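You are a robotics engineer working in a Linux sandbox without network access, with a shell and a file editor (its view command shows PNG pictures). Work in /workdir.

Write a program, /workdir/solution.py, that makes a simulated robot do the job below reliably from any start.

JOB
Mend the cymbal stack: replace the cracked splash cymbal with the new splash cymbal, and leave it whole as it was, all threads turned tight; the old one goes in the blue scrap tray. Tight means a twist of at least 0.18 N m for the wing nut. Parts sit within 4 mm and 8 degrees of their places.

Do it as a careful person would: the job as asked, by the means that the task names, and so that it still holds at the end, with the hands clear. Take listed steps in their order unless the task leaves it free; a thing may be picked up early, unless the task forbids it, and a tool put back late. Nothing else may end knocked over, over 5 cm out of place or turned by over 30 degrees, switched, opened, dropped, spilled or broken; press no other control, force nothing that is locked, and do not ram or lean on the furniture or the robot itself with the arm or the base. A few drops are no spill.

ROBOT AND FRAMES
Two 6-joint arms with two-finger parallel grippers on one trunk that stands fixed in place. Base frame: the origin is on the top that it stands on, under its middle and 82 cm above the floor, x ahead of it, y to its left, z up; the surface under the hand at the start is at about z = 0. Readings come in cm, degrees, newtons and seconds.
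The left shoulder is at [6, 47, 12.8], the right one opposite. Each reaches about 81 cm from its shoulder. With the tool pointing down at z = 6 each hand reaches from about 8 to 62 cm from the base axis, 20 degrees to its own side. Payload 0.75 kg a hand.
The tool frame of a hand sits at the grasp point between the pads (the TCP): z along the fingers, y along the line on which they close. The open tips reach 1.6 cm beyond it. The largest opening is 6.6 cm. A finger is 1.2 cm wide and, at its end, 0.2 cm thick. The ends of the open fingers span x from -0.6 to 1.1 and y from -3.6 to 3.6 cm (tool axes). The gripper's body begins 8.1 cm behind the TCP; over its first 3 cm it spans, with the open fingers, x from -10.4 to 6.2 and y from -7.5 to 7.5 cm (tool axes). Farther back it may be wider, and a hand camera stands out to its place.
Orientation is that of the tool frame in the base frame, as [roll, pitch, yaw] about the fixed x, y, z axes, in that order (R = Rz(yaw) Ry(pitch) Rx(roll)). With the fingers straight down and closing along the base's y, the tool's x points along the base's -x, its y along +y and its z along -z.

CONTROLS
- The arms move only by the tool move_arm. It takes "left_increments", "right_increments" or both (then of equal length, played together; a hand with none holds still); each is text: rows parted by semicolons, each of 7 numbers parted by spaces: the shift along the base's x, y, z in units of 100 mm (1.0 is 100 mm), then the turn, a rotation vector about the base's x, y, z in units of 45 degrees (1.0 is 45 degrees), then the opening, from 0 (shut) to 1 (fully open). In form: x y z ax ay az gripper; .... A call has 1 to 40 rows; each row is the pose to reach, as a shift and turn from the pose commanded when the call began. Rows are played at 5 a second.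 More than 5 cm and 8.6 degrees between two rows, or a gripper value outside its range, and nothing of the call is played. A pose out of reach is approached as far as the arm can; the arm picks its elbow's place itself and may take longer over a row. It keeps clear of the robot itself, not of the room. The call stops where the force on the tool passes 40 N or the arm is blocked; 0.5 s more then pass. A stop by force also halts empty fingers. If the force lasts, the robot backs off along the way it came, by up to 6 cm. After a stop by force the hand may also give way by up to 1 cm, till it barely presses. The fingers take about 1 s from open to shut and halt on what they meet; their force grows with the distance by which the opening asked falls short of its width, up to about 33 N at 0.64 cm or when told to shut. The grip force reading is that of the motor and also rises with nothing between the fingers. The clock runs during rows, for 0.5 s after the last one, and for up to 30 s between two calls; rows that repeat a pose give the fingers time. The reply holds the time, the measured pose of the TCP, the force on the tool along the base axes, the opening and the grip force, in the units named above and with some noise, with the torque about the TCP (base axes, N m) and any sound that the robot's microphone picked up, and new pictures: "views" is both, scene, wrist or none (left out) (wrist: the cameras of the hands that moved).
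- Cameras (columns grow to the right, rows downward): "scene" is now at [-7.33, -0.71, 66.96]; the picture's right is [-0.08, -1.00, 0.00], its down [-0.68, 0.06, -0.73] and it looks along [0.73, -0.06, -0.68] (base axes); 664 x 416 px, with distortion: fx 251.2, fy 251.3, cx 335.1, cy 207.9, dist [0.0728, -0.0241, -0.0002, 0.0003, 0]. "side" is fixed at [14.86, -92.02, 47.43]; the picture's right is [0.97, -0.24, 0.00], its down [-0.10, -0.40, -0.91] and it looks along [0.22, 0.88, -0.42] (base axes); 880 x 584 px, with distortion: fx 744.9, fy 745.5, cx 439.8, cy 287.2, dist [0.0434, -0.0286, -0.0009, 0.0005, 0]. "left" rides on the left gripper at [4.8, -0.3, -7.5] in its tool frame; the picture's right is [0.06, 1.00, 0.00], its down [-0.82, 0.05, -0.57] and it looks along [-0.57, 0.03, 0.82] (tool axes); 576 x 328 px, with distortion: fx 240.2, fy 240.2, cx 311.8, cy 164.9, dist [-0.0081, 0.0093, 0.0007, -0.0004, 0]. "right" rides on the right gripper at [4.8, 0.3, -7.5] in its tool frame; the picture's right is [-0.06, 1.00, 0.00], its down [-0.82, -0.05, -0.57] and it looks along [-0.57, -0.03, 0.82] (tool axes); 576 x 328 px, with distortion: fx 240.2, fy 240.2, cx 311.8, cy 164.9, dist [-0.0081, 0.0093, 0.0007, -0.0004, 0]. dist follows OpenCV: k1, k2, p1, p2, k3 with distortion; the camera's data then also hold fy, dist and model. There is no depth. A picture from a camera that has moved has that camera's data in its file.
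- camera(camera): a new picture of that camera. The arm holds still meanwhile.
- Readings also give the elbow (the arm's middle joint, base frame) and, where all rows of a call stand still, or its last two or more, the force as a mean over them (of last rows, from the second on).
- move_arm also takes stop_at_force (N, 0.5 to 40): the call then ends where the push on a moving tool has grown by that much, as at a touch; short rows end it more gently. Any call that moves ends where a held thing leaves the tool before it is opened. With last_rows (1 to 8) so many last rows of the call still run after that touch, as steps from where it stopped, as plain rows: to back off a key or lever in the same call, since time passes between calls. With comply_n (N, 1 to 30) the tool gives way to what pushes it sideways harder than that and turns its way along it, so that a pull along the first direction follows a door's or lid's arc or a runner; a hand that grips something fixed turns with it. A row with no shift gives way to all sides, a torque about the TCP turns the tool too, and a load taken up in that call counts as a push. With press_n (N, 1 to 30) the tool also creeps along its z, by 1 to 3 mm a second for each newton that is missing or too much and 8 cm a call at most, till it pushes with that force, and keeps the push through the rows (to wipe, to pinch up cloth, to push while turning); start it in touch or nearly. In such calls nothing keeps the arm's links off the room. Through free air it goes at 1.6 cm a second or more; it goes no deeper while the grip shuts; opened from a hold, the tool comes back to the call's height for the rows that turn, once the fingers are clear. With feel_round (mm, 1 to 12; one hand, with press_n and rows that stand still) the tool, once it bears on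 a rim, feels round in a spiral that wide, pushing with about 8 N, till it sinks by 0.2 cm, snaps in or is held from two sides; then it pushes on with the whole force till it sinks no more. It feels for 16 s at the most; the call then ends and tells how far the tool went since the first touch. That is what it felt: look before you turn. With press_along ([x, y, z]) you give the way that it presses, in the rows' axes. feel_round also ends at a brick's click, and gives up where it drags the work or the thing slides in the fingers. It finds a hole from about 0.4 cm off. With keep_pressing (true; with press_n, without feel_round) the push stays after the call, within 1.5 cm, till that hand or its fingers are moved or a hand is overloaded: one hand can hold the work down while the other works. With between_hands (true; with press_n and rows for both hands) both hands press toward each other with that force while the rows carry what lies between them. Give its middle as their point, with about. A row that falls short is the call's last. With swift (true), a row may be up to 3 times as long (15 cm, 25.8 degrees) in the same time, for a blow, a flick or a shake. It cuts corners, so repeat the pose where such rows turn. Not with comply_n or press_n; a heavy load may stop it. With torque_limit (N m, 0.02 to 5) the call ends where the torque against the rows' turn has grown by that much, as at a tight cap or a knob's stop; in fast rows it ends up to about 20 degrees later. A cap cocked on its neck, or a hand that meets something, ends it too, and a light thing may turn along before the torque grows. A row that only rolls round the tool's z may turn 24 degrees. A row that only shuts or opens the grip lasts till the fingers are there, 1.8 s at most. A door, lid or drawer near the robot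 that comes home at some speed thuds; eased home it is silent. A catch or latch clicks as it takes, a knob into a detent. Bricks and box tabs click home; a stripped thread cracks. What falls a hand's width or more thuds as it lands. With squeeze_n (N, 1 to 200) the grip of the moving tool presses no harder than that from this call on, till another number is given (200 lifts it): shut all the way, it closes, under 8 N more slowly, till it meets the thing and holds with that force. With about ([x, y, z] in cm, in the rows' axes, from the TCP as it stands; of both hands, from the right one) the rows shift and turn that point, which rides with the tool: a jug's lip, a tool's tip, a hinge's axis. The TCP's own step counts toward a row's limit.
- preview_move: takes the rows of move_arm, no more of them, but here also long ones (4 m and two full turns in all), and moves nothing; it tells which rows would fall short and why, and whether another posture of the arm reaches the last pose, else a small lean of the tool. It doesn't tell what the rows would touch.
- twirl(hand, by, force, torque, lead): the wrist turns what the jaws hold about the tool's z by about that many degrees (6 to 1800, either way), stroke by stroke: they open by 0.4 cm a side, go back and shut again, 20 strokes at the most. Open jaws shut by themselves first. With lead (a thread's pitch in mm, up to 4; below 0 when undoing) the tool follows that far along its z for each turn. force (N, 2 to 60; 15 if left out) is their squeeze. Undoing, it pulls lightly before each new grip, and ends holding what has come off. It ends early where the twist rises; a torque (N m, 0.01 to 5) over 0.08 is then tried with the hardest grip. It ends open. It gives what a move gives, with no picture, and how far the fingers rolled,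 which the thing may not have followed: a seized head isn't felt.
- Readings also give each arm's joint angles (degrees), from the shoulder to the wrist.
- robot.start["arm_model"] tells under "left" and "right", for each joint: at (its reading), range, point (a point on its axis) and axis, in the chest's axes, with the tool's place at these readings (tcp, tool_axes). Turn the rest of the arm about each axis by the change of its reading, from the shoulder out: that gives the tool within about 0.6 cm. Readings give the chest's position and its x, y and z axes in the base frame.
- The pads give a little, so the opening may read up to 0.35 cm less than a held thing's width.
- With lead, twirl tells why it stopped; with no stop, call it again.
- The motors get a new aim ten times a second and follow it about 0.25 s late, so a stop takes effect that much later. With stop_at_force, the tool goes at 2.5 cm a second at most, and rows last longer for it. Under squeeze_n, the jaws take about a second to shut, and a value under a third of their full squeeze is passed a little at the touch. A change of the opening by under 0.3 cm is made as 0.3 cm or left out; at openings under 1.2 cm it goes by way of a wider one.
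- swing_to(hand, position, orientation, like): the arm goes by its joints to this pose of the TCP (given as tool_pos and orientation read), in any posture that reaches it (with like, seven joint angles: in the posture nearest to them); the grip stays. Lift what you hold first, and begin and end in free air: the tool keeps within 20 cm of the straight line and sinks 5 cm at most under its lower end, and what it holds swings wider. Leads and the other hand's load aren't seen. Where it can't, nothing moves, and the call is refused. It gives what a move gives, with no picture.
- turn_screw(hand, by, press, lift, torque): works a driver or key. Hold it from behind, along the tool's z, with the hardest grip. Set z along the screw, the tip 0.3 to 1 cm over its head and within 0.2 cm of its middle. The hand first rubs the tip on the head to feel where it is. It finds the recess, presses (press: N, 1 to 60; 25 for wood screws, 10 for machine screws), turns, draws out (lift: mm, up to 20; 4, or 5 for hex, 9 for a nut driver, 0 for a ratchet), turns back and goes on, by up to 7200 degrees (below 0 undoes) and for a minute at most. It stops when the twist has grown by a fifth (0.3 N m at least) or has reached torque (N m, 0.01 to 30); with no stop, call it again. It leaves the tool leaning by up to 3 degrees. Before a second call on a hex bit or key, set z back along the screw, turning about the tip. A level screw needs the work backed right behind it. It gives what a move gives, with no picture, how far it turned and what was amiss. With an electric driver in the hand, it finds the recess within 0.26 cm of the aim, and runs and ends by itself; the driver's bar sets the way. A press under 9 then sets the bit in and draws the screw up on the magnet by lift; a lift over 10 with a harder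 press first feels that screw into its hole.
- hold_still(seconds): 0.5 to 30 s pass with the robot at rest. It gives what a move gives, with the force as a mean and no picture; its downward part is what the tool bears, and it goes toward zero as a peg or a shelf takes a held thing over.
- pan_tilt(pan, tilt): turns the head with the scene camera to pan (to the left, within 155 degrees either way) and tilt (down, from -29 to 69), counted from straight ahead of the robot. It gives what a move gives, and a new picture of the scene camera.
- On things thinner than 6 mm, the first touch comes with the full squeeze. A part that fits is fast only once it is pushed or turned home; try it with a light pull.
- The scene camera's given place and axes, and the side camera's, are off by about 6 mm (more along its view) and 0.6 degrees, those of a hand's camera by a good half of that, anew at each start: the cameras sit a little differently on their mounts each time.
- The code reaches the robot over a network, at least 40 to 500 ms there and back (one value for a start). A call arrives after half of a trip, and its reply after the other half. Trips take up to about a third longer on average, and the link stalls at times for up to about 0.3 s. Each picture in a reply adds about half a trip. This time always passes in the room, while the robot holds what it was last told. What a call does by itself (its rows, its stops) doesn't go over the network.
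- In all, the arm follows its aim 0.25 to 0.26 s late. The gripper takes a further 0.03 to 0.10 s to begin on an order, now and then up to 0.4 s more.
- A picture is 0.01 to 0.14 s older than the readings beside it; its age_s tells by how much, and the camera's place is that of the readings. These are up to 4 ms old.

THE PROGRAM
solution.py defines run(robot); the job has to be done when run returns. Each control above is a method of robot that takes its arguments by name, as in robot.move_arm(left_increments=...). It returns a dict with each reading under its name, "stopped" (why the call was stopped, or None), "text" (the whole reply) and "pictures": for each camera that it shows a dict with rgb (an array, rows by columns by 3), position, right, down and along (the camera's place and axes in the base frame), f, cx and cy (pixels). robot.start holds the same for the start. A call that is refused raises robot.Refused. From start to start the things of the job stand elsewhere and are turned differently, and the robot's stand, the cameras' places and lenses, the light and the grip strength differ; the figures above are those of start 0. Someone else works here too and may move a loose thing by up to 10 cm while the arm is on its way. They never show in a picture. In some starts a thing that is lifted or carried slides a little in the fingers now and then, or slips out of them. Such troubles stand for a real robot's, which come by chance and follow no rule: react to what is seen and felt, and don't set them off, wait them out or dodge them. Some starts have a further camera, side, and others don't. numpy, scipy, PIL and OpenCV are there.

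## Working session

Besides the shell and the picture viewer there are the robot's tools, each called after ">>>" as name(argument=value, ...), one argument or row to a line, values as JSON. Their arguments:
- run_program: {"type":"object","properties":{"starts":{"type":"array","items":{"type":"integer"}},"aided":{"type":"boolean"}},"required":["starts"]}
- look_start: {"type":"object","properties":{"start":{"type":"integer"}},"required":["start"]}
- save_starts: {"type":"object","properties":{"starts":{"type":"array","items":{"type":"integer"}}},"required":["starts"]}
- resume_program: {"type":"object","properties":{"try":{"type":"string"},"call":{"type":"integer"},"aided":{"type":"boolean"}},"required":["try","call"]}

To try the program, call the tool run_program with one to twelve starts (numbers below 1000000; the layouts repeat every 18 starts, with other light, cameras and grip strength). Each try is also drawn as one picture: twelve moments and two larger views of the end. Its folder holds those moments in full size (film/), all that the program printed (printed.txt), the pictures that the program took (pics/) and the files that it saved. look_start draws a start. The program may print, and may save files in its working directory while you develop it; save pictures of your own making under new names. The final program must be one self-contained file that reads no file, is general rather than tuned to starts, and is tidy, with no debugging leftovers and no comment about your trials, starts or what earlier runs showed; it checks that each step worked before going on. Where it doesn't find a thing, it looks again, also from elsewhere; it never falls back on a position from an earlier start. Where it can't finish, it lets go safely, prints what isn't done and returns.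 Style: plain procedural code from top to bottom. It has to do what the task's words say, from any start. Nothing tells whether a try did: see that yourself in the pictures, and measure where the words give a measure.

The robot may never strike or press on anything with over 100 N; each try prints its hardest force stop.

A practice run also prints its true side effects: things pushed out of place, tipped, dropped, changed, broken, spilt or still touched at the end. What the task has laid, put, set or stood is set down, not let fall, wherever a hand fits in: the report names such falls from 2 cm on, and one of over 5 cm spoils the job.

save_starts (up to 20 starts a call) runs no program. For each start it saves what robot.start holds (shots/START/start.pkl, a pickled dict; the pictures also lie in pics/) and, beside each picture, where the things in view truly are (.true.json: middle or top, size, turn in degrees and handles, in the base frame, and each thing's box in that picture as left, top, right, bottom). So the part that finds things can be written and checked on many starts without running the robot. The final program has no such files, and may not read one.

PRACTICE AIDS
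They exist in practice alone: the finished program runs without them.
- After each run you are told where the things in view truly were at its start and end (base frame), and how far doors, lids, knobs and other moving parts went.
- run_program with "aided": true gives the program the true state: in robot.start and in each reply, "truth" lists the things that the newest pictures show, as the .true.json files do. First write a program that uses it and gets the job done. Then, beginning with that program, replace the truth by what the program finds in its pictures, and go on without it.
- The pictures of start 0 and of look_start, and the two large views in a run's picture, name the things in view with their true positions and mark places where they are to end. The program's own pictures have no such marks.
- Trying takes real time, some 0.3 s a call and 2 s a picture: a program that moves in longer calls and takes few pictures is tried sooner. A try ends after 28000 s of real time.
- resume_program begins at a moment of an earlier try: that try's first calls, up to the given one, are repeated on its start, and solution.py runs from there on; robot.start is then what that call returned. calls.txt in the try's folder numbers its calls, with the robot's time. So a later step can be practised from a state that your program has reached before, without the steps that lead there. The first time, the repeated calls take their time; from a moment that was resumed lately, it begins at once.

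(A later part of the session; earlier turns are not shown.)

```bash
cd /workdir && cat src/b_arm.py src/c_room.py
```

```text
# -------------------------------------------------------------------------------- the arms

JOINTS = [0, 1, 3, 4, 5, 6]
# Half the band within which friction keeps each joint from following its command.
PLAY = np.array([0.12, 0.58, 0.42, 0.16, 0.16, 0.18])
# How far each joint gives under the weight of a level upper arm, forearm and hand.
GIVE = np.array([[0, 0.9, 0, 0, 0, 0], [0, 0.55, 0.4, 0, 0, 0], [0, 0.15, 0.08, 0.48, 0.25, 0]])
# Likely size of an arm's errors: joint zeros, its foot's shift and lean, the camera's mount.
ERROR_SIZE = np.array([1.2, 1.0, 1.0, 3.0, 2.0, 2.0, 0.7, 0.7, 0.3, 0.4, 0.4, 0.3, 0.3, 0.3, 0.35, 0.35, 0.35])


def chain(arm, angles):
    """The tool's pose at these joint angles, with a point on each joint's axis and the axes."""
    motion, points, axes = np.eye(4), [], []
    for point, axis, angle in zip(arm.points, arm.axes, angles):
        points.append(carry(motion, point))
        axes.append(motion[:3, :3] @ axis)
        motion = motion @ turning(axis * angle, point)
    return motion @ arm.tool, np.array(points), np.array(axes)


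def jacobian(arm, angles):
    tool, points, axes = chain(arm, angles)
    return np.vstack([np.radians(np.cross(axes, tool[:3, 3] - points)).T, axes.T])


def droop(arm, angles):
    tool, points, axes = chain(arm, angles)
    links = np.array([unit(points[2] - points[1]), unit(points[4] - points[2]), tool[:3, 2]])
    return (GIVE * (np.cross(UP, links) @ axes.T)).sum(axis=0)


def footing(arm, errors):
    return nudge(np.r_[errors[6:11], 0], arm.points[0])


def true_tool(arm, angles=None, errors=None):
    angles = arm.angles if angles is None else angles
    errors = arm.errors if errors is None else errors
    return footing(arm, errors) @ chain(arm, angles + errors[:6])[0]


def true_camera(arm, angles, errors):
    return true_tool(arm, angles, errors) @ nudge(errors[11:], arm.mount[:3, 3]) @ arm.mount


def angles_for(arm, pose):
    """The joint readings at which the tool truly has this pose, or None."""
    pose = inverse(footing(arm, arm.errors)) @ pose
    shoulder, elbow, wrist = arm.points[[1, 2, 4]]
    upper, fore, hand = elbow - shoulder, wrist - elbow, arm.tool[:3, 3] - wrist
    reach = pose[:3, 3] - pose[:3, 2] * np.linalg.norm(hand) - shoulder
    bend = (reach @ reach - upper @ upper - fore @ fore) / (2 * np.linalg.norm(upper) * np.linalg.norm(fore))
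    if abs(bend) > 1:
        return None
    axes, q = arm.axes, np.zeros(6)
    q[0] = angle_about(axes[0], cross(axes[1], UP), reach)
    q[2] = np.degrees(np.arccos(bend)) - angle_about(axes[2], upper, fore)
    q[1] = angle_about(axes[1], upper + rotation(axes[2] * q[2]) @ fore, rotation(-axes[0] * q[0]) @ reach)
    rest = chain(arm, q)[0][:3, :3]
    rest = arm.tool[:3, :3] @ rest.T @ pose[:3, :3] @ arm.tool[:3, :3].T
    q[4] = angle_between(hand, rest @ hand)
    q[3] = angle_about(axes[3], rotation(axes[4] * q[4]) @ hand, rest @ hand)
    q[5] = angle_about(axes[5], axes[4], rotation(-axes[4] * q[4]) @ rotation(-axes[3] * q[3]) @ rest @ axes[4])
    for _ in range(2):
        slope = jacobian(arm, q)
        q += np.linalg.solve(slope.T @ slope + 1e-4 * np.eye(6), slope.T @ difference(pose, chain(arm, q)[0]))
    q -= arm.errors[:6]
    return q if (q > arm.limits[:, 0]).all() and (q < arm.limits[:, 1]).all() else None


def set_up_arm(start, name):
    model = start["arm_model"][name]
    chest = pose_of(start["chest position"], axes_from(start["chest axes"][2], np.array(start["chest axes"][0])))
    arm = SimpleNamespace(name=name, side=1 if name == "left" else -1, limits=np.array(model["range"])[JOINTS])
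    arm.points = carry(chest, np.array(model["point"])[JOINTS])
    arm.axes = np.array([chest[:3, :3] @ unit(model["axis"][i]) for i in JOINTS])
    arm.tool = chest @ pose_of(model["tcp"], axes_from(model["tool_axes"][2], np.array(model["tool_axes"][0])))
    at = np.array(model["at"])[JOINTS]
    arm.tool, arm.points, arm.axes = chain(arm, -at)
    arm.mount = inverse(chain(arm, at)[0]) @ given_pose(start["pictures"][name])
    arm.errors, arm.spread, arm.sightings = np.zeros(len(ERROR_SIZE)), np.diag(ERROR_SIZE ** 2), []
    arm.command, arm.in_step = at, False
    arm.opening, arm.held = 1.0, None
    return arm


def take_readings(cell, reply):
    """Keeps a reply's readings; the tool's place refines the coarsely rounded joint angles."""
    cell.reply = reply
    for arm in cell.arms.values():
        angles = np.array(reply[arm.name + "_joint angles"])[JOINTS]
        slope = jacobian(arm, angles)[:3]
        miss = reply[arm.name + "_tool_pos"] - chain(arm, angles)[0][:3, 3]
        arm.angles = angles + slope.T @ np.linalg.solve(slope @ slope.T + 0.1 * np.eye(3), miss)
        arm.width = reply[arm.name + "_gripper_width"]
        arm.force = np.array(reply[arm.name + "_ft_force"])  #dev
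        if arm.held and arm.width < arm.held.gripped_width / 2:
            trace("LOST", arm.held.name, arm.width, carry(true_tool(arm), arm.held.in_hand[:3, 3]))  #dev
            let_go(arm, None)
    return reply


def note_held(arm, part, in_hand):
    arm.held, part.pose, part.in_hand, part.gripped_width = part, None, in_hand, arm.width


def let_go(arm, pose):
    """Notes that the hand's part now rests at this pose, or somewhere unknown."""
    arm.held.pose, arm.held.last_pose = pose, true_tool(arm) @ arm.held.in_hand if pose is None else pose
    arm.held = None


def send_rows(cell, arm, commands, openings, **options):
    """Plays commanded joint angles as rows. Returns why the call was stopped, or None."""
    first, openings = chain(arm, arm.command)[0], np.broadcast_to(openings, len(commands))
    rows, turn = [], np.zeros(3)
    for angles, opening in zip(commands, openings):
        change = difference(chain(arm, angles)[0], first)
        turn = min(change[3:], change[3:] - 360 * unit(change[3:]), key=lambda v: np.linalg.norm(v - turn))
        rows.append(np.r_[change[:3] / 10, turn / 45, opening])
    text = "; ".join(" ".join(f"{value:.5f}" for value in row) for row in rows)
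    part = arm.held
    reply = take_readings(cell, cell.robot.move_arm(views="none", **{arm.name + "_increments": text}, **options))
    arm.command, arm.opening = commands[-1], openings[-1]
    if reply["stopped"] or np.abs(arm.command - arm.angles).max() > 6:
        arm.command, arm.in_step = arm.angles - droop(arm, arm.angles), False
    if part and not arm.held:
        raise Missed(f"the {part.name} slipped out of the fingers")
    return reply["stopped"]


def get_in_step(cell, arm):
    """Rows count from the commanded pose, which is unknown after a stop: this sets it anew."""
    position, orientation, angles = (cell.reply[f"{arm.name}_{key}"] for key in ("tool_pos", "orientation", "joint angles"))
    arm.command, arm.in_step = arm.angles, True
    take_readings(cell, cell.robot.swing_to(hand=arm.name, position=position, orientation=orientation, like=angles))


def play(cell, arm, path, opening=None):
    """Leads the joints through a list of angles, each command ahead by the joint's friction band."""
    lead = np.clip(arm.command + droop(arm, arm.angles) - arm.angles, -PLAY, PLAY)
    commands = [arm.command]
    for before, angles in zip([arm.angles] + list(path), path):
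        lead = np.clip(lead + 4 * (angles - before), -PLAY, PLAY)
        commands += in_rows(arm, commands[-1], angles - droop(arm, angles) + lead, 4.5, 7.0)
    commands = commands[1:] + commands[-1:]
    while commands:
        count = 1
        while count < min(40, len(commands)) and angle_turned(arm, arm.command, commands[count]) < 110:
            count += 1
        stopped = send_rows(cell, arm, commands[:count], arm.opening if opening is None else opening)
        if stopped:
            return stopped
        commands = commands[count:]
    return None


def angle_turned(arm, first, last):
    return np.linalg.norm(difference(chain(arm, last)[0], chain(arm, first)[0])[3:])


def in_rows(arm, first, last, step=3.0, turn=6.0):
    """A straight line in joint space, cut into rows."""
    parts = 1 + int(np.abs(last - first).max() / 15)
    poses = [chain(arm, angles)[0] for angles in np.linspace(first, last, parts + 1)]
    steps = np.linalg.norm([difference(b, a).reshape(2, 3) for a, b in zip(poses, poses[1:])], axis=2)
    return list(np.linspace(first, last, 2 + int(parts * (steps / [step, turn]).max()))[1:])


def line_of(arm, poses, step):
    """Joint angles along straight lines from the present pose through these poses."""
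    path, before = [], true_tool(arm)
    for pose in poses:
        change = difference(pose, before)
        count = int(np.ceil(max(np.linalg.norm(change[:3]) / step, np.linalg.norm(change[3:]) / min(5, 4 * step), 1)))
        path += [angles_for(arm, between(before, pose, (k + 1) / count)) for k in range(count)]
        before = pose
    if any(angles is None for angles in path) or np.abs(np.diff([arm.angles] + path, axis=0)).max() > 40:
        raise Missed(f"the {arm.name} arm cannot follow a line that the step needs")
    return path


def glide(cell, arm, *poses, step=1.0, opening=None):
    if play(cell, arm, line_of(arm, poses, step), opening):
        raise Missed(f"the {arm.name} hand met something in its way")


def settle(cell, arm, pose, within=(0.08, 0.08, 0.25), point=(0, 0, 0)):
    """Trims the joints until this point of the tool is within these distances of its place.

    The shoulder and the elbow move in jerks, so they are left alone where the others can do it.
    """
    point, allowed = np.asarray(point, float), np.r_[within, 1.2, 1.2, 1.2]
    for _ in range(12):
        tool = true_tool(arm)
        miss = change_of(pose @ inverse(tool), carry(tool, point)) / allowed
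        if np.abs(miss).max() < 1:
            return True
        slope = jacobian(arm, arm.angles)
        slope[:3] += np.cross(np.radians(slope[3:]).T, tool[:3, :3] @ point).T
        for used in ([1, 0, 0, 1, 1, 1], [1, 0, 1, 1, 1, 1], [1, 1, 0, 1, 1, 1], [1, 1, 1, 1, 1, 1]):
            effect = slope * used / allowed[:, None]
            trim = np.linalg.solve(effect.T @ effect + 0.2 * np.eye(6), effect.T @ miss)
            if np.abs(miss - effect @ trim).max() < 0.65:
                break
        ahead = arm.command + droop(arm, arm.angles) - arm.angles
        slack = np.sign(trim) * np.maximum(0, 0.9 * PLAY - np.sign(trim) * ahead)
        change = np.where(np.abs(trim) > 0.04, slack + 0.75 * trim, 0)
        shares = np.linspace(0, 1, 4 + int(np.abs(change).max()))[1:]
        if send_rows(cell, arm, [arm.command + change * share for share in [*shares, 1]], arm.opening):
            break
    trace("settle failed", miss)  #dev
    return False


def twist_of(arm, angles=None):
    """The last joint's angle, counted clockwise as seen from behind the hand."""
    return (arm.angles if angles is None else angles)[5] * np.sign(arm.axes[5] @ arm.tool[:3, 2])


def roll_hand(cell, arm, angle, step=15.0, rests=1, **options):
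    """Turns the last joint alone, clockwise as seen from behind the hand."""
    count = max(1, int(np.ceil(abs(angle) / (step if arm.in_step else min(step, 8)))))
    turns = np.outer(np.minimum(np.arange(count + rests) + 1, count) / count, np.eye(6)[5] * twist_of(arm, [angle] * 6))
    return send_rows(cell, arm, arm.command + turns, arm.opening, **options)


def set_fingers(cell, arm, opening, rows=2, **options):
    return send_rows(cell, arm, [arm.command] * rows, opening, **options)


# ---------------------------------------------------------------------- keeping clear of things

# Points on the hand's surface in the tool frame: rail, cameras and wrist.
HAND_POINTS = np.array(
    [(x, y, z) for x in (-2.4, 2.4) for y in (-7.5, -3.7, 0, 3.7, 7.5) for z in (-7.9, -10.9)]
    + [(x, y, z) for x in (-10.4, -7) for y in (-2.5, 2.5) for z in (-9, -14.5)]
    + [(6.2, y, z) for y in (-1.3, 1.3) for z in (-7, -10)]
    + [(x, y, z) for x in (-3.2, 3.2) for y in (-3, 3) for z in (-14, -18, -22)], float)
# Sections through a finger: z, the span along x, and the thickness outward from the pad.
FINGER_SECTIONS = np.array([(-6.2, -2.4, 2.6, 2.5), (-4.2, -2.0, 3.0, 2.5), (-1.5, -1.4, 1.8, 1.3), (1.7, -0.45, 0.95, 0.25)])
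FINGER = np.array([(np.interp(z, *FINGER_SECTIONS.T[[0, x]]), out * np.interp(z, *FINGER_SECTIONS.T[[0, 3]]), z)
                   for z in (1.7, 0.7, -0.4, -1.5, -2.8, -4.2, -6.2) for x in (1, 2) for out in (0, 1)])


def finger_points(width, side):
    return (FINGER + [0, width / 2, 0]) * [1, side, 1]


def both_fingers(width):
    return np.vstack([finger_points(width, 1), finger_points(width, -1)])


def cylinder_gap(points, middle, radius, low, high):
    across = np.hypot(points[:, 0] - middle[0], points[:, 1] - middle[1]) - radius
    along = np.maximum(low - points[:, 2], points[:, 2] - high)
    return np.where((across > 0) & (along > 0), np.hypot(across, along), np.maximum(across, along))


def rod_gap(points, first, last, radius):
    share = np.clip((points - first) @ (last - first) / np.sum((last - first) ** 2), 0, 1)
    return np.linalg.norm(points - first - share[:, None] * (last - first), axis=1) - radius


def part_gap(part, points):
    local = carry(inverse(part.pose), points)
    out = np.hypot(local[:, 0], local[:, 1])
    top = np.interp(out, [3.0, 4.5, part.radius], [part.height, 0.6 * part.height, 0.2]) if part.is_cymbal else part.height
    return cylinder_gap(local, (0, 0), part.radius, 0, top)


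def hand_points(arm, tool, fingers=True):
    points = [HAND_POINTS]
    if fingers:
        points.append(both_fingers(max(arm.width, 6.6 * arm.opening)))
        if arm.held:
            points.append(carry(arm.held.in_hand, arm.held.hull))
    return carry(tool, np.vstack(points))


def things_gaps(cell, points, but=None):
    """How far each of these points stays from the stand, the pegs, the tray's walls and the parts."""
    local = carry(inverse(cell.board), points)
    gaps = [cylinder_gap(local, cell.stand, 6.6, 0, 3.5), cylinder_gap(local, cell.stand, 0.6, 0, ROD_TOP),
            cylinder_gap(local, NEW_PEG, 1.6, 0, 7.5), cylinder_gap(local, SPARE_PEG, 1.6, 0, 6.5)]
    x, y, z = carry(inverse(cell.tray), points).T
    gaps.append(np.maximum(np.abs(np.maximum(np.abs(x), np.abs(y)) - TRAY_WIDTH / 2 + 0.1) - 0.2, z - TRAY_TOP))
    gaps += [part_gap(part, points) for part in cell.parts if part.pose is not None and part is not but]
    return np.min(gaps, axis=0)


def off_mat(cell, points):
    return (np.abs(carry(inverse(cell.board), points)[..., :2] - MAT_MIDDLE) - np.array(MAT_SIZE) / 2).max(axis=-1)


def floor_under(cell, points):
    over_tray = np.abs(carry(inverse(cell.tray), points)[..., :2]).max(axis=-1) < TRAY_WIDTH / 2
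    return np.where(over_tray, TRAY_FLOOR, np.where(off_mat(cell, points) < 0, MAT_TOP, 0.0))


def obstacle_gaps(cell, points):
    """How far each point stays from the things on the table, the leaflet, the wall, the mast and the arms' feet."""
    x, y, z = carry(inverse(cell.board), points).T
    gaps = [things_gaps(cell, points), np.maximum.reduce([0.83 * (13 - x) + 0.55 * z, z - 27, np.abs(y) - 34]), 33 - x,
            rod_gap(points, np.zeros(3), cell.mast_top, 3.0), cylinder_gap(points, (0, 0), 5.5, 0, 9)]
    return np.min(gaps + [cylinder_gap(points, arm.points[0], 11, 0, 9) for arm in cell.arms.values()], axis=0)


def room_gap(cell, points):
    return min(obstacle_gaps(cell, points).min(), (points[:, 2] - MAT_TOP * (off_mat(cell, points) < 4)).min())


def clearance(cell, arm, angles, fingers=True):
    """The least room that the arm has at these angles; joints near a limit count as little room."""
    tool = true_tool(arm, angles)
    points = hand_points(arm, tool, fingers)
    joints = chain(arm, angles)[1]
    gaps = [room_gap(cell, points), room_gap(cell, joints[2:5]) - 3.5,
            rod_gap(points, joints[0], joints[1], 5.0).min(), rod_gap(points, joints[1], joints[2], 3.5).min(),
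            (angles[4] - 12) / 2, (117 - angles[4]) / 2, (angles[2] - 20) / 2, (158 - angles[2]) / 2,
            (angles - arm.limits[:, 0]).min() / 2, (arm.limits[:, 1] - angles).min() / 2]
    other = other_arm(cell, arm)
    joints = chain(other, other.angles)[1]
    gaps += [rod_gap(points, joints[i], joints[j], 4.5).min() for i, j in ((1, 2), (2, 4))]
    others = hand_points(other, true_tool(other), fingers)
    gaps.append(np.sqrt(((points[:, None] - others) ** 2).sum(axis=2).min()) - 2)
    return min(gaps)


def room_at(cell, arm, pose, fingers=True):
    """The arm's clearance with the tool at this pose; none if it is out of reach."""
    angles = angles_for(arm, pose)
    return 0.0 if angles is None else clearance(cell, arm, angles, fingers)


def other_arm(cell, arm):
    return cell.arms["left" if arm.name == "right" else "right"]


def line_is_clear(cell, arm, first, last, least):
    """The line keeps 2.5 cm of room; near an end, no less than that end has."""
    count = int(np.abs((last - first) * [1, 1, 1, 0.5, 0.5, 0.3]).max() / 2.5) + 2
    for k in sorted(range(1, count), key=lambda k: k % 4):
        wanted = min(2.5, least[0] - 0.2 + 0.3 * k, least[1] - 0.2 + 0.3 * (count - k))
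        if clearance(cell, arm, first + (last - first) * k / count) < wanted:
            return False
    return True


def detours(arm, first, goal, width):
    """Postures that lie beside and above the direct way, the nearest first."""
    chance = np.random.default_rng(0)
    ends = true_tool(arm, first), true_tool(arm, goal)
    vias = []
    for share in chance.uniform(-0.1, 1.1, 200):
        pose = between(*ends, share)
        aside = width * chance.normal([0, 0, 7, 0, 0, 0], [5, 5, 5, 12, 12, 12])
        vias.append(angles_for(arm, nudge(aside, pose[:3, 3]) @ pose))
        vias.append(first + (goal - first) * share + width * chance.normal([0, -8, -8, 0, 0, 0], 15))

    def length(via):
        place = true_tool(arm, via)[:3, 3]
        return sum(np.linalg.norm(place - end[:3, 3]) + 0.15 * np.linalg.norm(via - angles)
                   for end, angles in zip(ends, (first, goal)))

    return sorted((via for via in vias if via is not None), key=length)


def route(cell, arm, goal):
    """Corners in joint space of a clear way to the goal, or None."""
    first = arm.angles
    room = clearance(cell, arm, first), clearance(cell, arm, goal)
    if line_is_clear(cell, arm, first, goal, room):
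        return [goal]
    ends = [[], []]
    for via in (via for width in (1, 2) for via in detours(arm, first, goal, width)):
        if clearance(cell, arm, via) < 3:
            continue
        reached = line_is_clear(cell, arm, first, via, (room[0], 3)), line_is_clear(cell, arm, via, goal, (3, room[1]))
        if all(reached):
            return [via, goal]
        for end in (0, 1):
            if reached[end]:
                ends[end].append(via)
                for partner in ends[1 - end][:2] + ends[1 - end][2:][-2:]:
                    if line_is_clear(cell, arm, via, partner, (3, 3)):
                        return [via, partner, goal] if end == 0 else [partner, via, goal]
    return None


def travel(cell, arm, pose, opening=None):
    """Takes the tool to the pose by a clear way."""
    for _ in range(3):
        if not arm.in_step:
            get_in_step(cell, arm)
        goal = angles_for(arm, pose)
        corners = None if goal is None else route(cell, arm, goal)
        if corners is None:
            trace("no route", arm.angles, goal, clearance(cell, arm, arm.angles), goal is not None and clearance(cell, arm, goal))  #dev
            break
        step = 2.0 if arm.held else 3.0
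        path = sum((in_rows(arm, a, b, step) for a, b in zip([arm.angles] + corners, corners)), [])
        stopped = play(cell, arm, path, opening)
        if not stopped and np.linalg.norm(true_tool(arm)[:3, 3] - pose[:3, 3]) < 1.5:
            return
    raise Missed(f"the {arm.name} arm finds no clear way")
```

```bash
cd /workdir && cat src/g_handle.py
```

```text
# ------------------------------------------------------------------------ taking and setting down

def plan_of(poses, room=9.0, **details):
    return SimpleNamespace(poses=poses, room=room, **details)


def roomiest(cell, arm, plans, enough):
    """The first of these plans whose tool poses all leave enough room, else the roomiest."""
    best = plan_of([], 0.6)
    for plan in plans:
        path = []
        for pose in plan.poses:
            angles = angles_for(arm, pose) if plan.room > best.room else None
            if angles is None or (path and np.abs(angles - path[-1]).max() > 60):
                break
            plan.room = min(plan.room, clearance(cell, arm, angles, fingers=False))
            path.append(angles)
        if len(path) == len(plan.poses) and plan.room > best.room:
            best = plan
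        if best.room >= enough:
            break
    return best


def best_plan(cell, arm, plans, enough=2.5):
    best = roomiest(cell, arm, plans, enough)
    trace("plan", arm.name, {k: v for k, v in vars(best).items() if np.isscalar(v)})  #dev
    if not best.poses:
        raise Missed(f"the {arm.name} arm has no room for the next move")
    return best


def azimuths(arm, place, step=15, first=0):
    """All headings of the hand, from the one straight out from the shoulder."""
    outward = azimuth_of(place - arm.points[0]) + first
    return [outward + turn for turn in sorted(range(-180, 180, step), key=abs)]


def backed(pose, distance):
    return pose @ pose_of((0, 0, -distance))


def held_at(part, place, azimuth, tilt=0.0):
    """The tool pose that holds the part's entry at this place, its far side tilted down."""
    x, z = part.in_hand[0, :3], part.in_hand[2, :3]
    ahead = z if abs(z[2]) < 0.95 else -x
    axes = rotation(heading(azimuth + 90) * tilt) @ rotation(UP * (azimuth - azimuth_of(ahead)))
    return pose_of(place - axes[:, 2] * part.entry, axes) @ inverse(part.in_hand)


def take_hold(cell, arm, part, in_hand, widths):
    """Shuts the fingers, and checks by their opening that the part is between them."""
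    opening = arm.opening
    set_fingers(cell, arm, 0.0, rows=4, squeeze_n=200 if part.is_cymbal else part.squeeze)
    trace("shut", part.name, arm.width, cell.reply[arm.name + "_gripper_force"])  #dev
    if not widths[0] < arm.width < widths[1]:
        set_fingers(cell, arm, opening)
        return False
    note_held(arm, part, in_hand)
    return True


def finger_room(cell, part, poses, opening):
    points = np.vstack([carry(pose, both_fingers(6.6 * opening)) for pose in poses])
    if (points[:, 2] - floor_under(cell, points)).min() < 0.15:
        return 0.0
    return 9.0 if on_rod(cell, part) and not part.is_cymbal else 3 * things_gaps(cell, points, but=part).min()


def tip_height(cell, pose):
    """How far the open fingertips are above the ground."""
    points = carry(pose, both_fingers(6.6))
    return (points[:, 2] - floor_under(cell, points)).min()


# A grip names the point between the pads, how far the hand stays back from it, and the widths to expect.
FELT_SIDE, WING_ENDS = ((0, 0, 1.5), 0.9, (2.3, 3.6)), ((0, 0, 1.8), 0.5, (4.8, 5.5))
WING_FACES, CROSSWISE = ((0, -2.0, 1.9), 0.8, (0.25, 0.7)), ((0, 0, 1.3), 0.9, (1.5, 3.6))


def grip_ways(cell, arm, part):
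    """Ways to grip the felt or the nut: the part's turn, the hand's attitude, the grip and the most room it counts for.

    A part that has fallen over is gripped from as near its top as may be, or else crosswise.
    """
    if lean_of(part) > UPRIGHT:
        level, grip = turning((0, -lean_of(part), 0)), FELT_SIDE if part is cell.felt else WING_ENDS
        turns = list(product(range(45, 136, 15), (0, 180)))
        return ([(level, (180, pitch, roll), grip, 1.4 - pitch / 300) for pitch, roll in turns]
                + [(level, (90, pitch, roll), CROSSWISE, 0.9) for pitch, roll in turns])
    if part is cell.felt:
        spins = [azimuth - azimuth_of(part.pose[:3, 0]) for azimuth in azimuths(arm, part.pose[:3, 3], 20)]
        return [(turning(UP * spin), (0, pitch, roll), FELT_SIDE, 9)
                for roll, pitch, spin in product((0, 180), (60, 75, 45, 90), spins)]
    turns = list(product((0, 180), (90, 75, 60, 48), (np.eye(4), turning(UP * 180))))
    return ([(turn, (0, pitch, roll), WING_ENDS, 9) for roll, pitch, turn in turns]
            + [(turn, (90, pitch, roll), WING_FACES, 1.3 if roll else 1.1) for roll, pitch, turn in turns])


def small_grips(cell, arm, part):
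    outward = azimuth_of(cell.board[:3, 3] - arm.points[0])
    for margin, (turn, attitude, (middle, back, widths), merit) in product((1.6, 0.8), grip_ways(cell, arm, part)):
        spin = turn if lean_of(part) <= UPRIGHT else np.eye(4)
        pose = part.pose @ backed(pose_of(carry(spin, middle), turn[:3, :3] @ tool_axes(*attitude)), back)
        pose = shifted(pose, UP * max(0, 0.25 - tip_height(cell, pose)))
        away = shifted(pose, UP * (ROD_TOP + 2.5 - part.pose[2, 3])) if on_rod(cell, part) else backed(shifted(pose, UP), 5)
        past_rod = pose_of(on_stand(cell, ROD_TOP + 5)[:3, 3] + 3 * heading(outward), tool_axes(outward, *attitude[1:]))
        opening = min(1.0, (widths[1] + margin) / 6.6)
        room = min(merit, 2 * margin, 1.5 + room_at(cell, arm, past_rod, fingers=False),
                   finger_room(cell, part, [pose, backed(pose, 2), backed(pose, 4)], opening))
        yield plan_of([backed(pose, 5), pose, away], room, spin=spin, opening=opening, widths=widths)


def pick_small(cell, arm, part):
    plan = best_plan(cell, arm, small_grips(cell, arm, part))
    expected = part.pose
    travel(cell, arm, plan.poses[0], plan.opening)
    if not see_again(cell, look(cell, arm.name), part):
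        part.pose = None
        raise Missed(f"the {part.name} is not where it was")
    if np.linalg.norm(part.pose[:3, 3] - expected[:3, 3]) > 0.8:
        raise Missed(f"the {part.name} has moved")
    hover, grip, away = (part.pose @ inverse(expected) @ pose for pose in plan.poses)
    from_rod = on_rod(cell, part)
    glide(cell, arm, backed(grip, 2.5), grip, step=0.6)
    settle(cell, arm, grip, (0.12, 0.12, 0.2))
    set_fingers(cell, arm, min(plan.opening, (plan.widths[1] + 0.4) / 6.6))
    in_hand, middle = inverse(true_tool(arm)) @ part.pose @ plan.spin, UP * part.height / 2
    if part is cell.felt and in_hand[2, 2] > 0:
        in_hand = in_hand @ turning((0, 180, 0), middle)
    if not take_hold(cell, arm, part, shifted(in_hand, carry(in_hand, middle) * [0, -1, 0]), plan.widths):
        glide(cell, arm, hover)
        raise Missed(f"the fingers missed the {part.name}")
    tool = true_tool(arm)
    if from_rod:
        glide(cell, arm, shifted(tool, UP * (away[2, 3] - tool[2, 3])), step=0.3)
    else:
        glide(cell, arm, shifted(tool, UP), away, step=0.5)
    see_held(cell, arm)


def loose(arm):
    """The opening that frees the part in the fingers."""
    return min(1.0, (arm.width + 2.2) / 6.6)


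def lean_in_hand(part):
    return angle_between(part.in_hand[:3, 2], -UP)


def grounded(cell, part, pose):
    """The tool pose that sets the part, turned as in this pose, on the ground, or as near it as the fingertips allow."""
    tool, lowest = pose @ inverse(part.in_hand), carry(pose, part.corners)[:, 2].min()
    return shifted(tool, UP * max(pose[2, 3] - lowest, 0.2 - tip_height(cell, tool)))


def parking_poses(cell, arm):
    """Poses in which to set the held part down, each with the most room that it counts for.

    A part that is held askew goes to the open table, as upright as may be or with its top to the side.
    """
    part = arm.held
    if lean_in_hand(part) > UPRIGHT:
        spot = on_board(cell, 5, 48 * arm.side, 0)[:3, 3]
        for tilt, azimuth, spin in product((12, 25, 40, 90, 114, 180), azimuths(arm, spot, 30, 105), (0, 180)):
            yield pose_of(spot) @ turning(UP * azimuth) @ turning((0, tilt, 0)) @ turning(UP * spin), 1.6 - tilt / 300
        return
    for y in (1, -7, 6) if part is cell.felt else (-7, 6.5, 1):
        spot = on_board(cell, -13, y, MAT_TOP)[:3, 3]
        for azimuth in azimuths(arm, spot):
            yield held_at(part, spot, azimuth) @ part.in_hand, 2 * things_gaps(cell, part.hull + spot).min()


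def park(cell, arm):
    """Stands the nut or the felt on the mat in front of the stack."""
    part, plans = arm.held, []
    for rest, room in parking_poses(cell, arm):
        pose = grounded(cell, part, rest)
        room = min(room, finger_room(cell, part, [shifted(pose, UP * 0.3)], loose(arm)))
        plans.append(plan_of([shifted(pose, UP * 4), pose, backed(pose, 5)], room, rest=rest))
    plan = best_plan(cell, arm, plans)
    travel(cell, arm, plan.poses[0])
    see_held(cell, arm)
    pose = grounded(cell, part, plan.rest)
    glide(cell, arm, shifted(pose, UP * 0.5))
    settle(cell, arm, shifted(pose, UP * 0.5), (0.3, 0.3, 0.2))
    glide(cell, arm, shifted(pose, -UP * 0.15), step=0.2)
    release_small(cell, arm, plan.rest[2, 3])


def release_small(cell, arm, height):
    part, tool = arm.held, true_tool(arm)
    pose = tool @ part.in_hand
    stands = angle_between(pose[:3, 2], UP) < UPRIGHT
    let_go(arm, pose_of([*pose[:2, 3], height], rotation(UP * azimuth_of(pose[:3, 0]))) if stands else None)
    set_fingers(cell, arm, loose(arm))
    glide(cell, arm, backed(tool, 5), step=0.7)
    if stands and not see_again(cell, look(cell, arm.name), part):
        part.pose = None
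        raise Missed(f"the {part.name} did not stay where it was set")
    if stands and abs(part.pose[2, 3] - height) < 0.5:
        part.pose[2, 3] = height


# A cymbal is pinched by its rim, one finger under it. It is tipped for this, so that the hand
# stays above the table. If it sags in the pinch it is tipped farther, but no more than is needed:
# each tilt comes with the most room that it is credited with.

TIP = 20.0
TILTS = {TIP: 9.0, 24.0: 1.3, 28.0: 1.2, 33.0: 1.1, 40.0: 1.0}
PINCH_WIDTHS = (0.07, 0.45)


def pinch_on(part, azimuth, roll):
    """The tool's pose in the frame of a cymbal that it pinches."""
    axes = tool_axes(azimuth, -part.slope, roll)
    return pose_of(-part.radius * heading(azimuth) + axes[:, 2] * 0.6, axes)


def lower_tip_at(tip, azimuth, pitch, roll):
    """The pose of the open hand whose lower fingertip is at this place."""
    axes = tool_axes(azimuth, pitch, roll)
    return pose_of(tip - axes @ [0, -3.3 * np.sign(axes[2, 1]), 1.6], axes)


def scoop_poses(part, pose, azimuth, pitch, roll):
    """The open hand's way to having its lower fingertip under the rim of a resting cymbal."""
    ahead = unit(heading(azimuth) - pose[:3, 2] * (heading(azimuth) @ pose[:3, 2]))
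    tip = pose[:3, 3] + ahead * (2.0 - part.radius) - UP * (0.45 + 2.0 * np.tan(np.radians(pitch)))
    under = lower_tip_at(tip, azimuth, pitch, roll)
    return [shifted(under, UP * 4 - 3 * heading(azimuth)), shifted(under, -3 * heading(azimuth)), under]


def cymbal_grips(cell, part, headings):
    entry = carry(part.pose, UP * part.entry)
    lift = ROD_TOP + 3 - entry[2] if on_rod(cell, part) else 7
    for azimuth, pitch, roll in product(headings, (18, 26), (90, -90)):
        tipping = turning(heading(azimuth + 90) * TIP, entry + 1.5 * heading(azimuth))
        pinch = tipping @ pose_of(entry - UP * part.entry) @ pinch_on(part, azimuth, roll)
        poses = scoop_poses(part, part.pose, azimuth, pitch, roll) + [pinch, shifted(pinch, UP * lift)]
        yield plan_of(poses, azimuth=azimuth, pitch=pitch, roll=roll)


def see_cymbal(cell, arm, part, lean):
    if not any(see_again(cell, look(cell, name), part, 0.2, lean) for name in (arm.name, "scene")):
        part.pose = None
        raise Missed(f"the {part.name} is not where it should be")


def pick_cymbal(cell, arm, part):
    headings = [-arm.side * (90 + turn) for turn in sorted(range(-60, 61, 10), key=abs)]
    plan = best_plan(cell, arm, cymbal_grips(cell, part, headings))
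    travel(cell, arm, plan.poses[0], 1.0)
    see_cymbal(cell, arm, part, 3.0)
    plan = next(other for other in cymbal_grips(cell, part, [plan.azimuth])
                if (other.pitch, other.roll) == (plan.pitch, plan.roll))
    hover, before, under, pinch, lifted = plan.poses
    glide(cell, arm, before)
    settle(cell, arm, before, (0.2, 0.2, 0.15))
    glide(cell, arm, under, step=0.5)
    glide(cell, arm, pinch, opening=0.4, step=0.4)
    if not take_hold(cell, arm, part, inverse(pinch_on(part, plan.azimuth, plan.roll)), PINCH_WIDTHS):
        glide(cell, arm, under, before, hover, opening=1.0, step=0.5)
        raise Missed(f"the fingers missed the {part.name}")
    part.roll = plan.roll
    glide(cell, arm, lifted, step=0.3)


def thread_onto_rod(cell, arm, over_rod):
    """Lowers the held part's hole over the rod's end, feeling round for it if it catches there."""
    part = arm.held
    glide(cell, arm, over_rod(ROD_TOP + 1.3), step=0.6)
    see_held(cell, arm)
    glide(cell, arm, over_rod(ROD_TOP + 0.4), step=0.25)
    settle(cell, arm, over_rod(ROD_TOP + 0.4), (0.07, 0.07, 0.25), carry(part.in_hand, UP * part.entry))
    in_hand, pressing = part.in_hand, over_rod(ROD_TOP - 1.0)
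    glide(cell, arm, pressing, step=0.2)
    for radius in (0.25, 0.4, 0.55, None):
        see_held(cell, arm)
        trace("entry", entry_of(cell, part), arm.force)  #dev
        if entry_of(cell, part)[2] < ROD_TOP - 0.5:
            return np.linalg.norm(entry_of(cell, part)[:2]) < 0.6
        if radius:
            glide(cell, arm, *(shifted(pressing, radius * heading(turn)) for turn in range(0, 400, 45)), pressing, step=0.2)
    part.in_hand = in_hand
    return False


def put_on_rod(cell, arm, height):
    """Slides the held part down the rod until it rests at this height, and lets go of it."""
    part = arm.held
    seat, lowest = on_stand(cell, height), height + part.entry + (0.4 if part.is_cymbal else -0.1)

    def over_rod(level, way):
        return held_at(part, on_stand(cell, level)[:3, 3], *way)

    def plans():
        for tilt, azimuth in product(TILTS if part.is_cymbal else [0.0], azimuths(arm, seat[:3, 3], 10)):
            high, low = over_rod(ROD_TOP + 3, (azimuth, tilt)), over_rod(lowest, (azimuth, tilt))
            away = scoop_poses(part, seat, azimuth, 14, part.roll)[::-1] if part.is_cymbal else [backed(low, 5)]
            yield plan_of([high, low] + away, TILTS.get(tilt, 9.0), way=(azimuth, tilt))

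    plan = best_plan(cell, arm, plans(), 2.0 if part.is_cymbal else 2.5)
    travel(cell, arm, plan.poses[0])
    if not thread_onto_rod(cell, arm, lambda level: over_rod(level, plan.way)):
        glide(cell, arm, over_rod(ROD_TOP + 3, plan.way), step=0.4)
        raise Missed(f"the {part.name} did not go over the rod")
    glide(cell, arm, over_rod(lowest, plan.way), step=0.25)
    trace("lowest", entry_of(cell, part), arm.force)  #dev
    if part.is_cymbal:
        let_go(arm, seat)
        set_fingers(cell, arm, 0.5)
        under, before, hover = plan.poses[2:]
        glide(cell, arm, under, opening=1.0, step=0.3)
        glide(cell, arm, before, hover, step=0.6)
        see_cymbal(cell, arm, part, 4.0)
    else:
        release_small(cell, arm, height)
    if not on_rod(cell, part):
        raise Missed(f"the {part.name} is not on the rod")


def nudge_level(cell, arm, part):
    """A cymbal lies askew while its hole hangs on the rod's sleeve: a push at its low side frees it."""
    stand_by(cell, other_arm(cell, arm))
    for push in range(5):
        lean = part.pose[:3, 2]
        if angle_between(lean, UP) < 2.5:
            return
        low = unit(lean * [1, 1, 0])
        rim = on_stand(cell, part.pose[2, 3] - part.radius * (lean @ low))[:3, 3] + low * part.radius
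        plans = []
        for pitch, azimuth in product((70, 55, 85), azimuths(arm, rim)):
            axes = tool_axes(azimuth, pitch, 0)
            fingers = both_fingers(0) @ axes.T
            fingers -= UP * (fingers[:, 2].min() + 0.7)
            pose = pose_of(rim + fingers[0] - axes @ FINGER[0] - low * (fingers[fingers[:, 2] < 0.4] @ low).min(), axes)
            poses = [shifted(pose, low + UP * 4), shifted(pose, low), shifted(pose, -low * (0.55 + 0.15 * push))]
            plans.append(plan_of(poses, finger_room(cell, part, poses, 0.0)))
        above, beside, pushing = best_plan(cell, arm, plans).poses
        travel(cell, arm, above, 0.0)
        glide(cell, arm, beside, step=0.6)
        settle(cell, arm, beside, (0.2, 0.2, 0.15), UP * 1.6)
        glide(cell, arm, pushing, step=0.15)
        trace("push", carry(inverse(cell.board), carry(true_tool(arm), UP * 1.6)), carry(inverse(cell.board), carry(pushing, UP * 1.6)))  #dev
        glide(cell, arm, beside, above, step=0.5)
        stand_by(cell, arm)
        if not see_again(cell, look(cell, "scene"), part, 0.2, 3.0, [on_stand(cell, part.seat), part.pose]):
            break
    raise Missed(f"the {part.name} does not lie level")


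def stand_by(cell, arm):
    """Takes the hand, with what it holds, out of the other hand's way."""
    x, y, z = true_tool(arm)[:3, 3]
    if y * arm.side > 30 and z > 24 and (arm.held or arm.opening == 1):
        return None
    if not arm.held:
        return travel(cell, arm, rest_pose(arm), 1.0)
    places = [np.array([x, y * arm.side, z]) for z in (24, 28) for y in (32, 26) for x in (30, 34)]
    plans = (plan_of([held_at(arm.held, place, azimuth, 35)]) for place in places for azimuth in azimuths(arm, place)[:3])
    return travel(cell, arm, best_plan(cell, arm, plans, 3).poses[0])


def hand_over(cell, giver):
    """Passes the cymbal to the other hand, which pinches the opposite side of its rim."""
    part, taker = giver.held, other_arm(cell, giver)
    stand_by(cell, taker)
    plans = []
    for x, z, turn in product((30, 34, 38), (24, 28), (80, 70, 60)):
        place, azimuth = np.array([x, 0, z]), turn * giver.side
        pinch = pose_of(place - UP * part.entry) @ pinch_on(part, azimuth, 90)
        if all(room_at(cell, taker, backed(pinch, distance), fingers=False) > 2.5 for distance in (0, 6)):
            plans.append(plan_of([held_at(part, place, -azimuth)], azimuth=azimuth))
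    plan = best_plan(cell, giver, plans)
    travel(cell, giver, plan.poses[0])
    see_held(cell, giver)
    pose = pose_now(cell, part)
    grip = pinch_on(part, plan.azimuth, 90)
    pinch = pose_of(pose[:3, 3], axes_from(pose[:3, 2], heading(0))) @ grip
    travel(cell, taker, backed(pinch, 6), 1.0)
    glide(cell, taker, pinch)
    settle(cell, taker, pinch, (0.2, 0.2, 0.15))
    if giver.held is not part or not take_hold(cell, taker, part, inverse(grip), PINCH_WIDTHS):
        glide(cell, taker, backed(pinch, 6))
        raise Missed(f"the {taker.name} hand did not get hold of the {part.name}")
    giver.held, part.roll = None, 90
    set_fingers(cell, giver, 1.0)
    glide(cell, giver, backed(true_tool(giver), 6))


def laying_plans(part, ground, headings):
    """The far rim is set on the ground and the near rim is let down on the lower finger.

    That finger then stands up and leaves toward a corner, where the rim cannot follow it.
    """
    for tilt, azimuth in product(TILTS, headings):
        ahead, aside = heading(azimuth), heading(azimuth + 90)
        far = ground[:3, 3] + ahead * (part.radius + 0.5)
        near = far - ahead * 2 * part.radius
        down = held_at(part, far, azimuth, tilt + 1)
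        rim = carry(down @ part.in_hand, part.hull[:18])
        lowest = rim[rim[:, 2].argmin()]
        down = shifted(down, far - lowest + aside * (aside @ (lowest - rim.mean(axis=0))))
        corners = carry(ground, 0.92 * part.radius * np.array(list(product((-1, 1), (-1, 1), [0]))))
        corner = corners[(corners @ ahead).argmin()]
        tips = [(near + ahead * 2.7 + UP * 0.41 * part.radius, 24), (near + ahead * 1.8 + UP * 2.0, 45),
                (near + ahead + UP * 1.2, 62), (corner + UP * 1.1, 70), (corner + UP * 7, 70)]
        yield plan_of([shifted(down, UP * 6), shifted(down, UP * 0.7), down]
                      + [lower_tip_at(tip, azimuth, pitch, part.roll) for tip, pitch in tips],
                      TILTS[tilt], azimuth=azimuth, ground=ground)


def lay_flat(cell, arm, plan):
    glide(cell, arm, plan.poses[1])
    settle(cell, arm, plan.poses[1], (0.2, 0.2, 0.2))
    glide(cell, arm, plan.poses[2], step=0.2)
    let_go(arm, plan.ground)
    set_fingers(cell, arm, 0.4)
    for pose in plan.poses[3:]:
        glide(cell, arm, pose, opening=1.0, step=0.5)
    stand_by(cell, arm)


def lay_in_tray(cell, arm):
    part = arm.held

    def plans(*headings):
        return laying_plans(part, cell.tray @ pose_of(UP * TRAY_FLOOR), headings)

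    see_held(cell, arm)
    see_tray(cell)
    plan = best_plan(cell, arm, plans(110, 100, 120, 90, 130, 80, 70, 60))
    travel(cell, arm, plan.poses[0])
    see_held(cell, arm)
    moved = see_tray(cell)
    if moved is None or moved > 1.5:
        stand_by(cell, arm)
        raise Missed("the scrap tray is not where it was")
    lay_flat(cell, arm, best_plan(cell, arm, plans(plan.azimuth)))
    if not see_again(cell, look(cell, "scene"), part, 1.0, 2.0) or not in_tray(cell, part):
        raise Missed(f"the {part.name} does not lie flat in the tray")


def lay_aside(cell, arm):
    """Lays the held cymbal on the table beside the board."""
    headings = [-arm.side * turn for turn in range(-60, 121, 30)]
    grounds = [on_board(cell, x, y * arm.side, 0) for y in (50, 55) for x in (5, 10, 0, 15)]
    plan = best_plan(cell, arm, (plan for ground in grounds for plan in laying_plans(arm.held, ground, headings)))
    travel(cell, arm, plan.poses[0])
    lay_flat(cell, arm, plan)


def back_off(cell, arm):
    """After a mishap: lets go of anything on the rod, and draws the hand back from the work."""
    part = arm.held
    if part and not round_rod(cell, part):
        return
    if part:
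        drop = max(0, entry_of(cell, part)[2] - part.seat - part.entry - 0.5)
        play(cell, arm, line_of(arm, [shifted(true_tool(arm), -UP * drop)], 0.3))
        let_go(arm, None)
    if clearance(cell, arm, arm.angles) < 2.5:
        set_fingers(cell, arm, 1.0)
        for distance in (6, 4, 2):
            if room_at(cell, arm, backed(true_tool(arm), distance), fingers=False) > 0.3:
                return glide(cell, arm, backed(true_tool(arm), distance), step=0.6)
```

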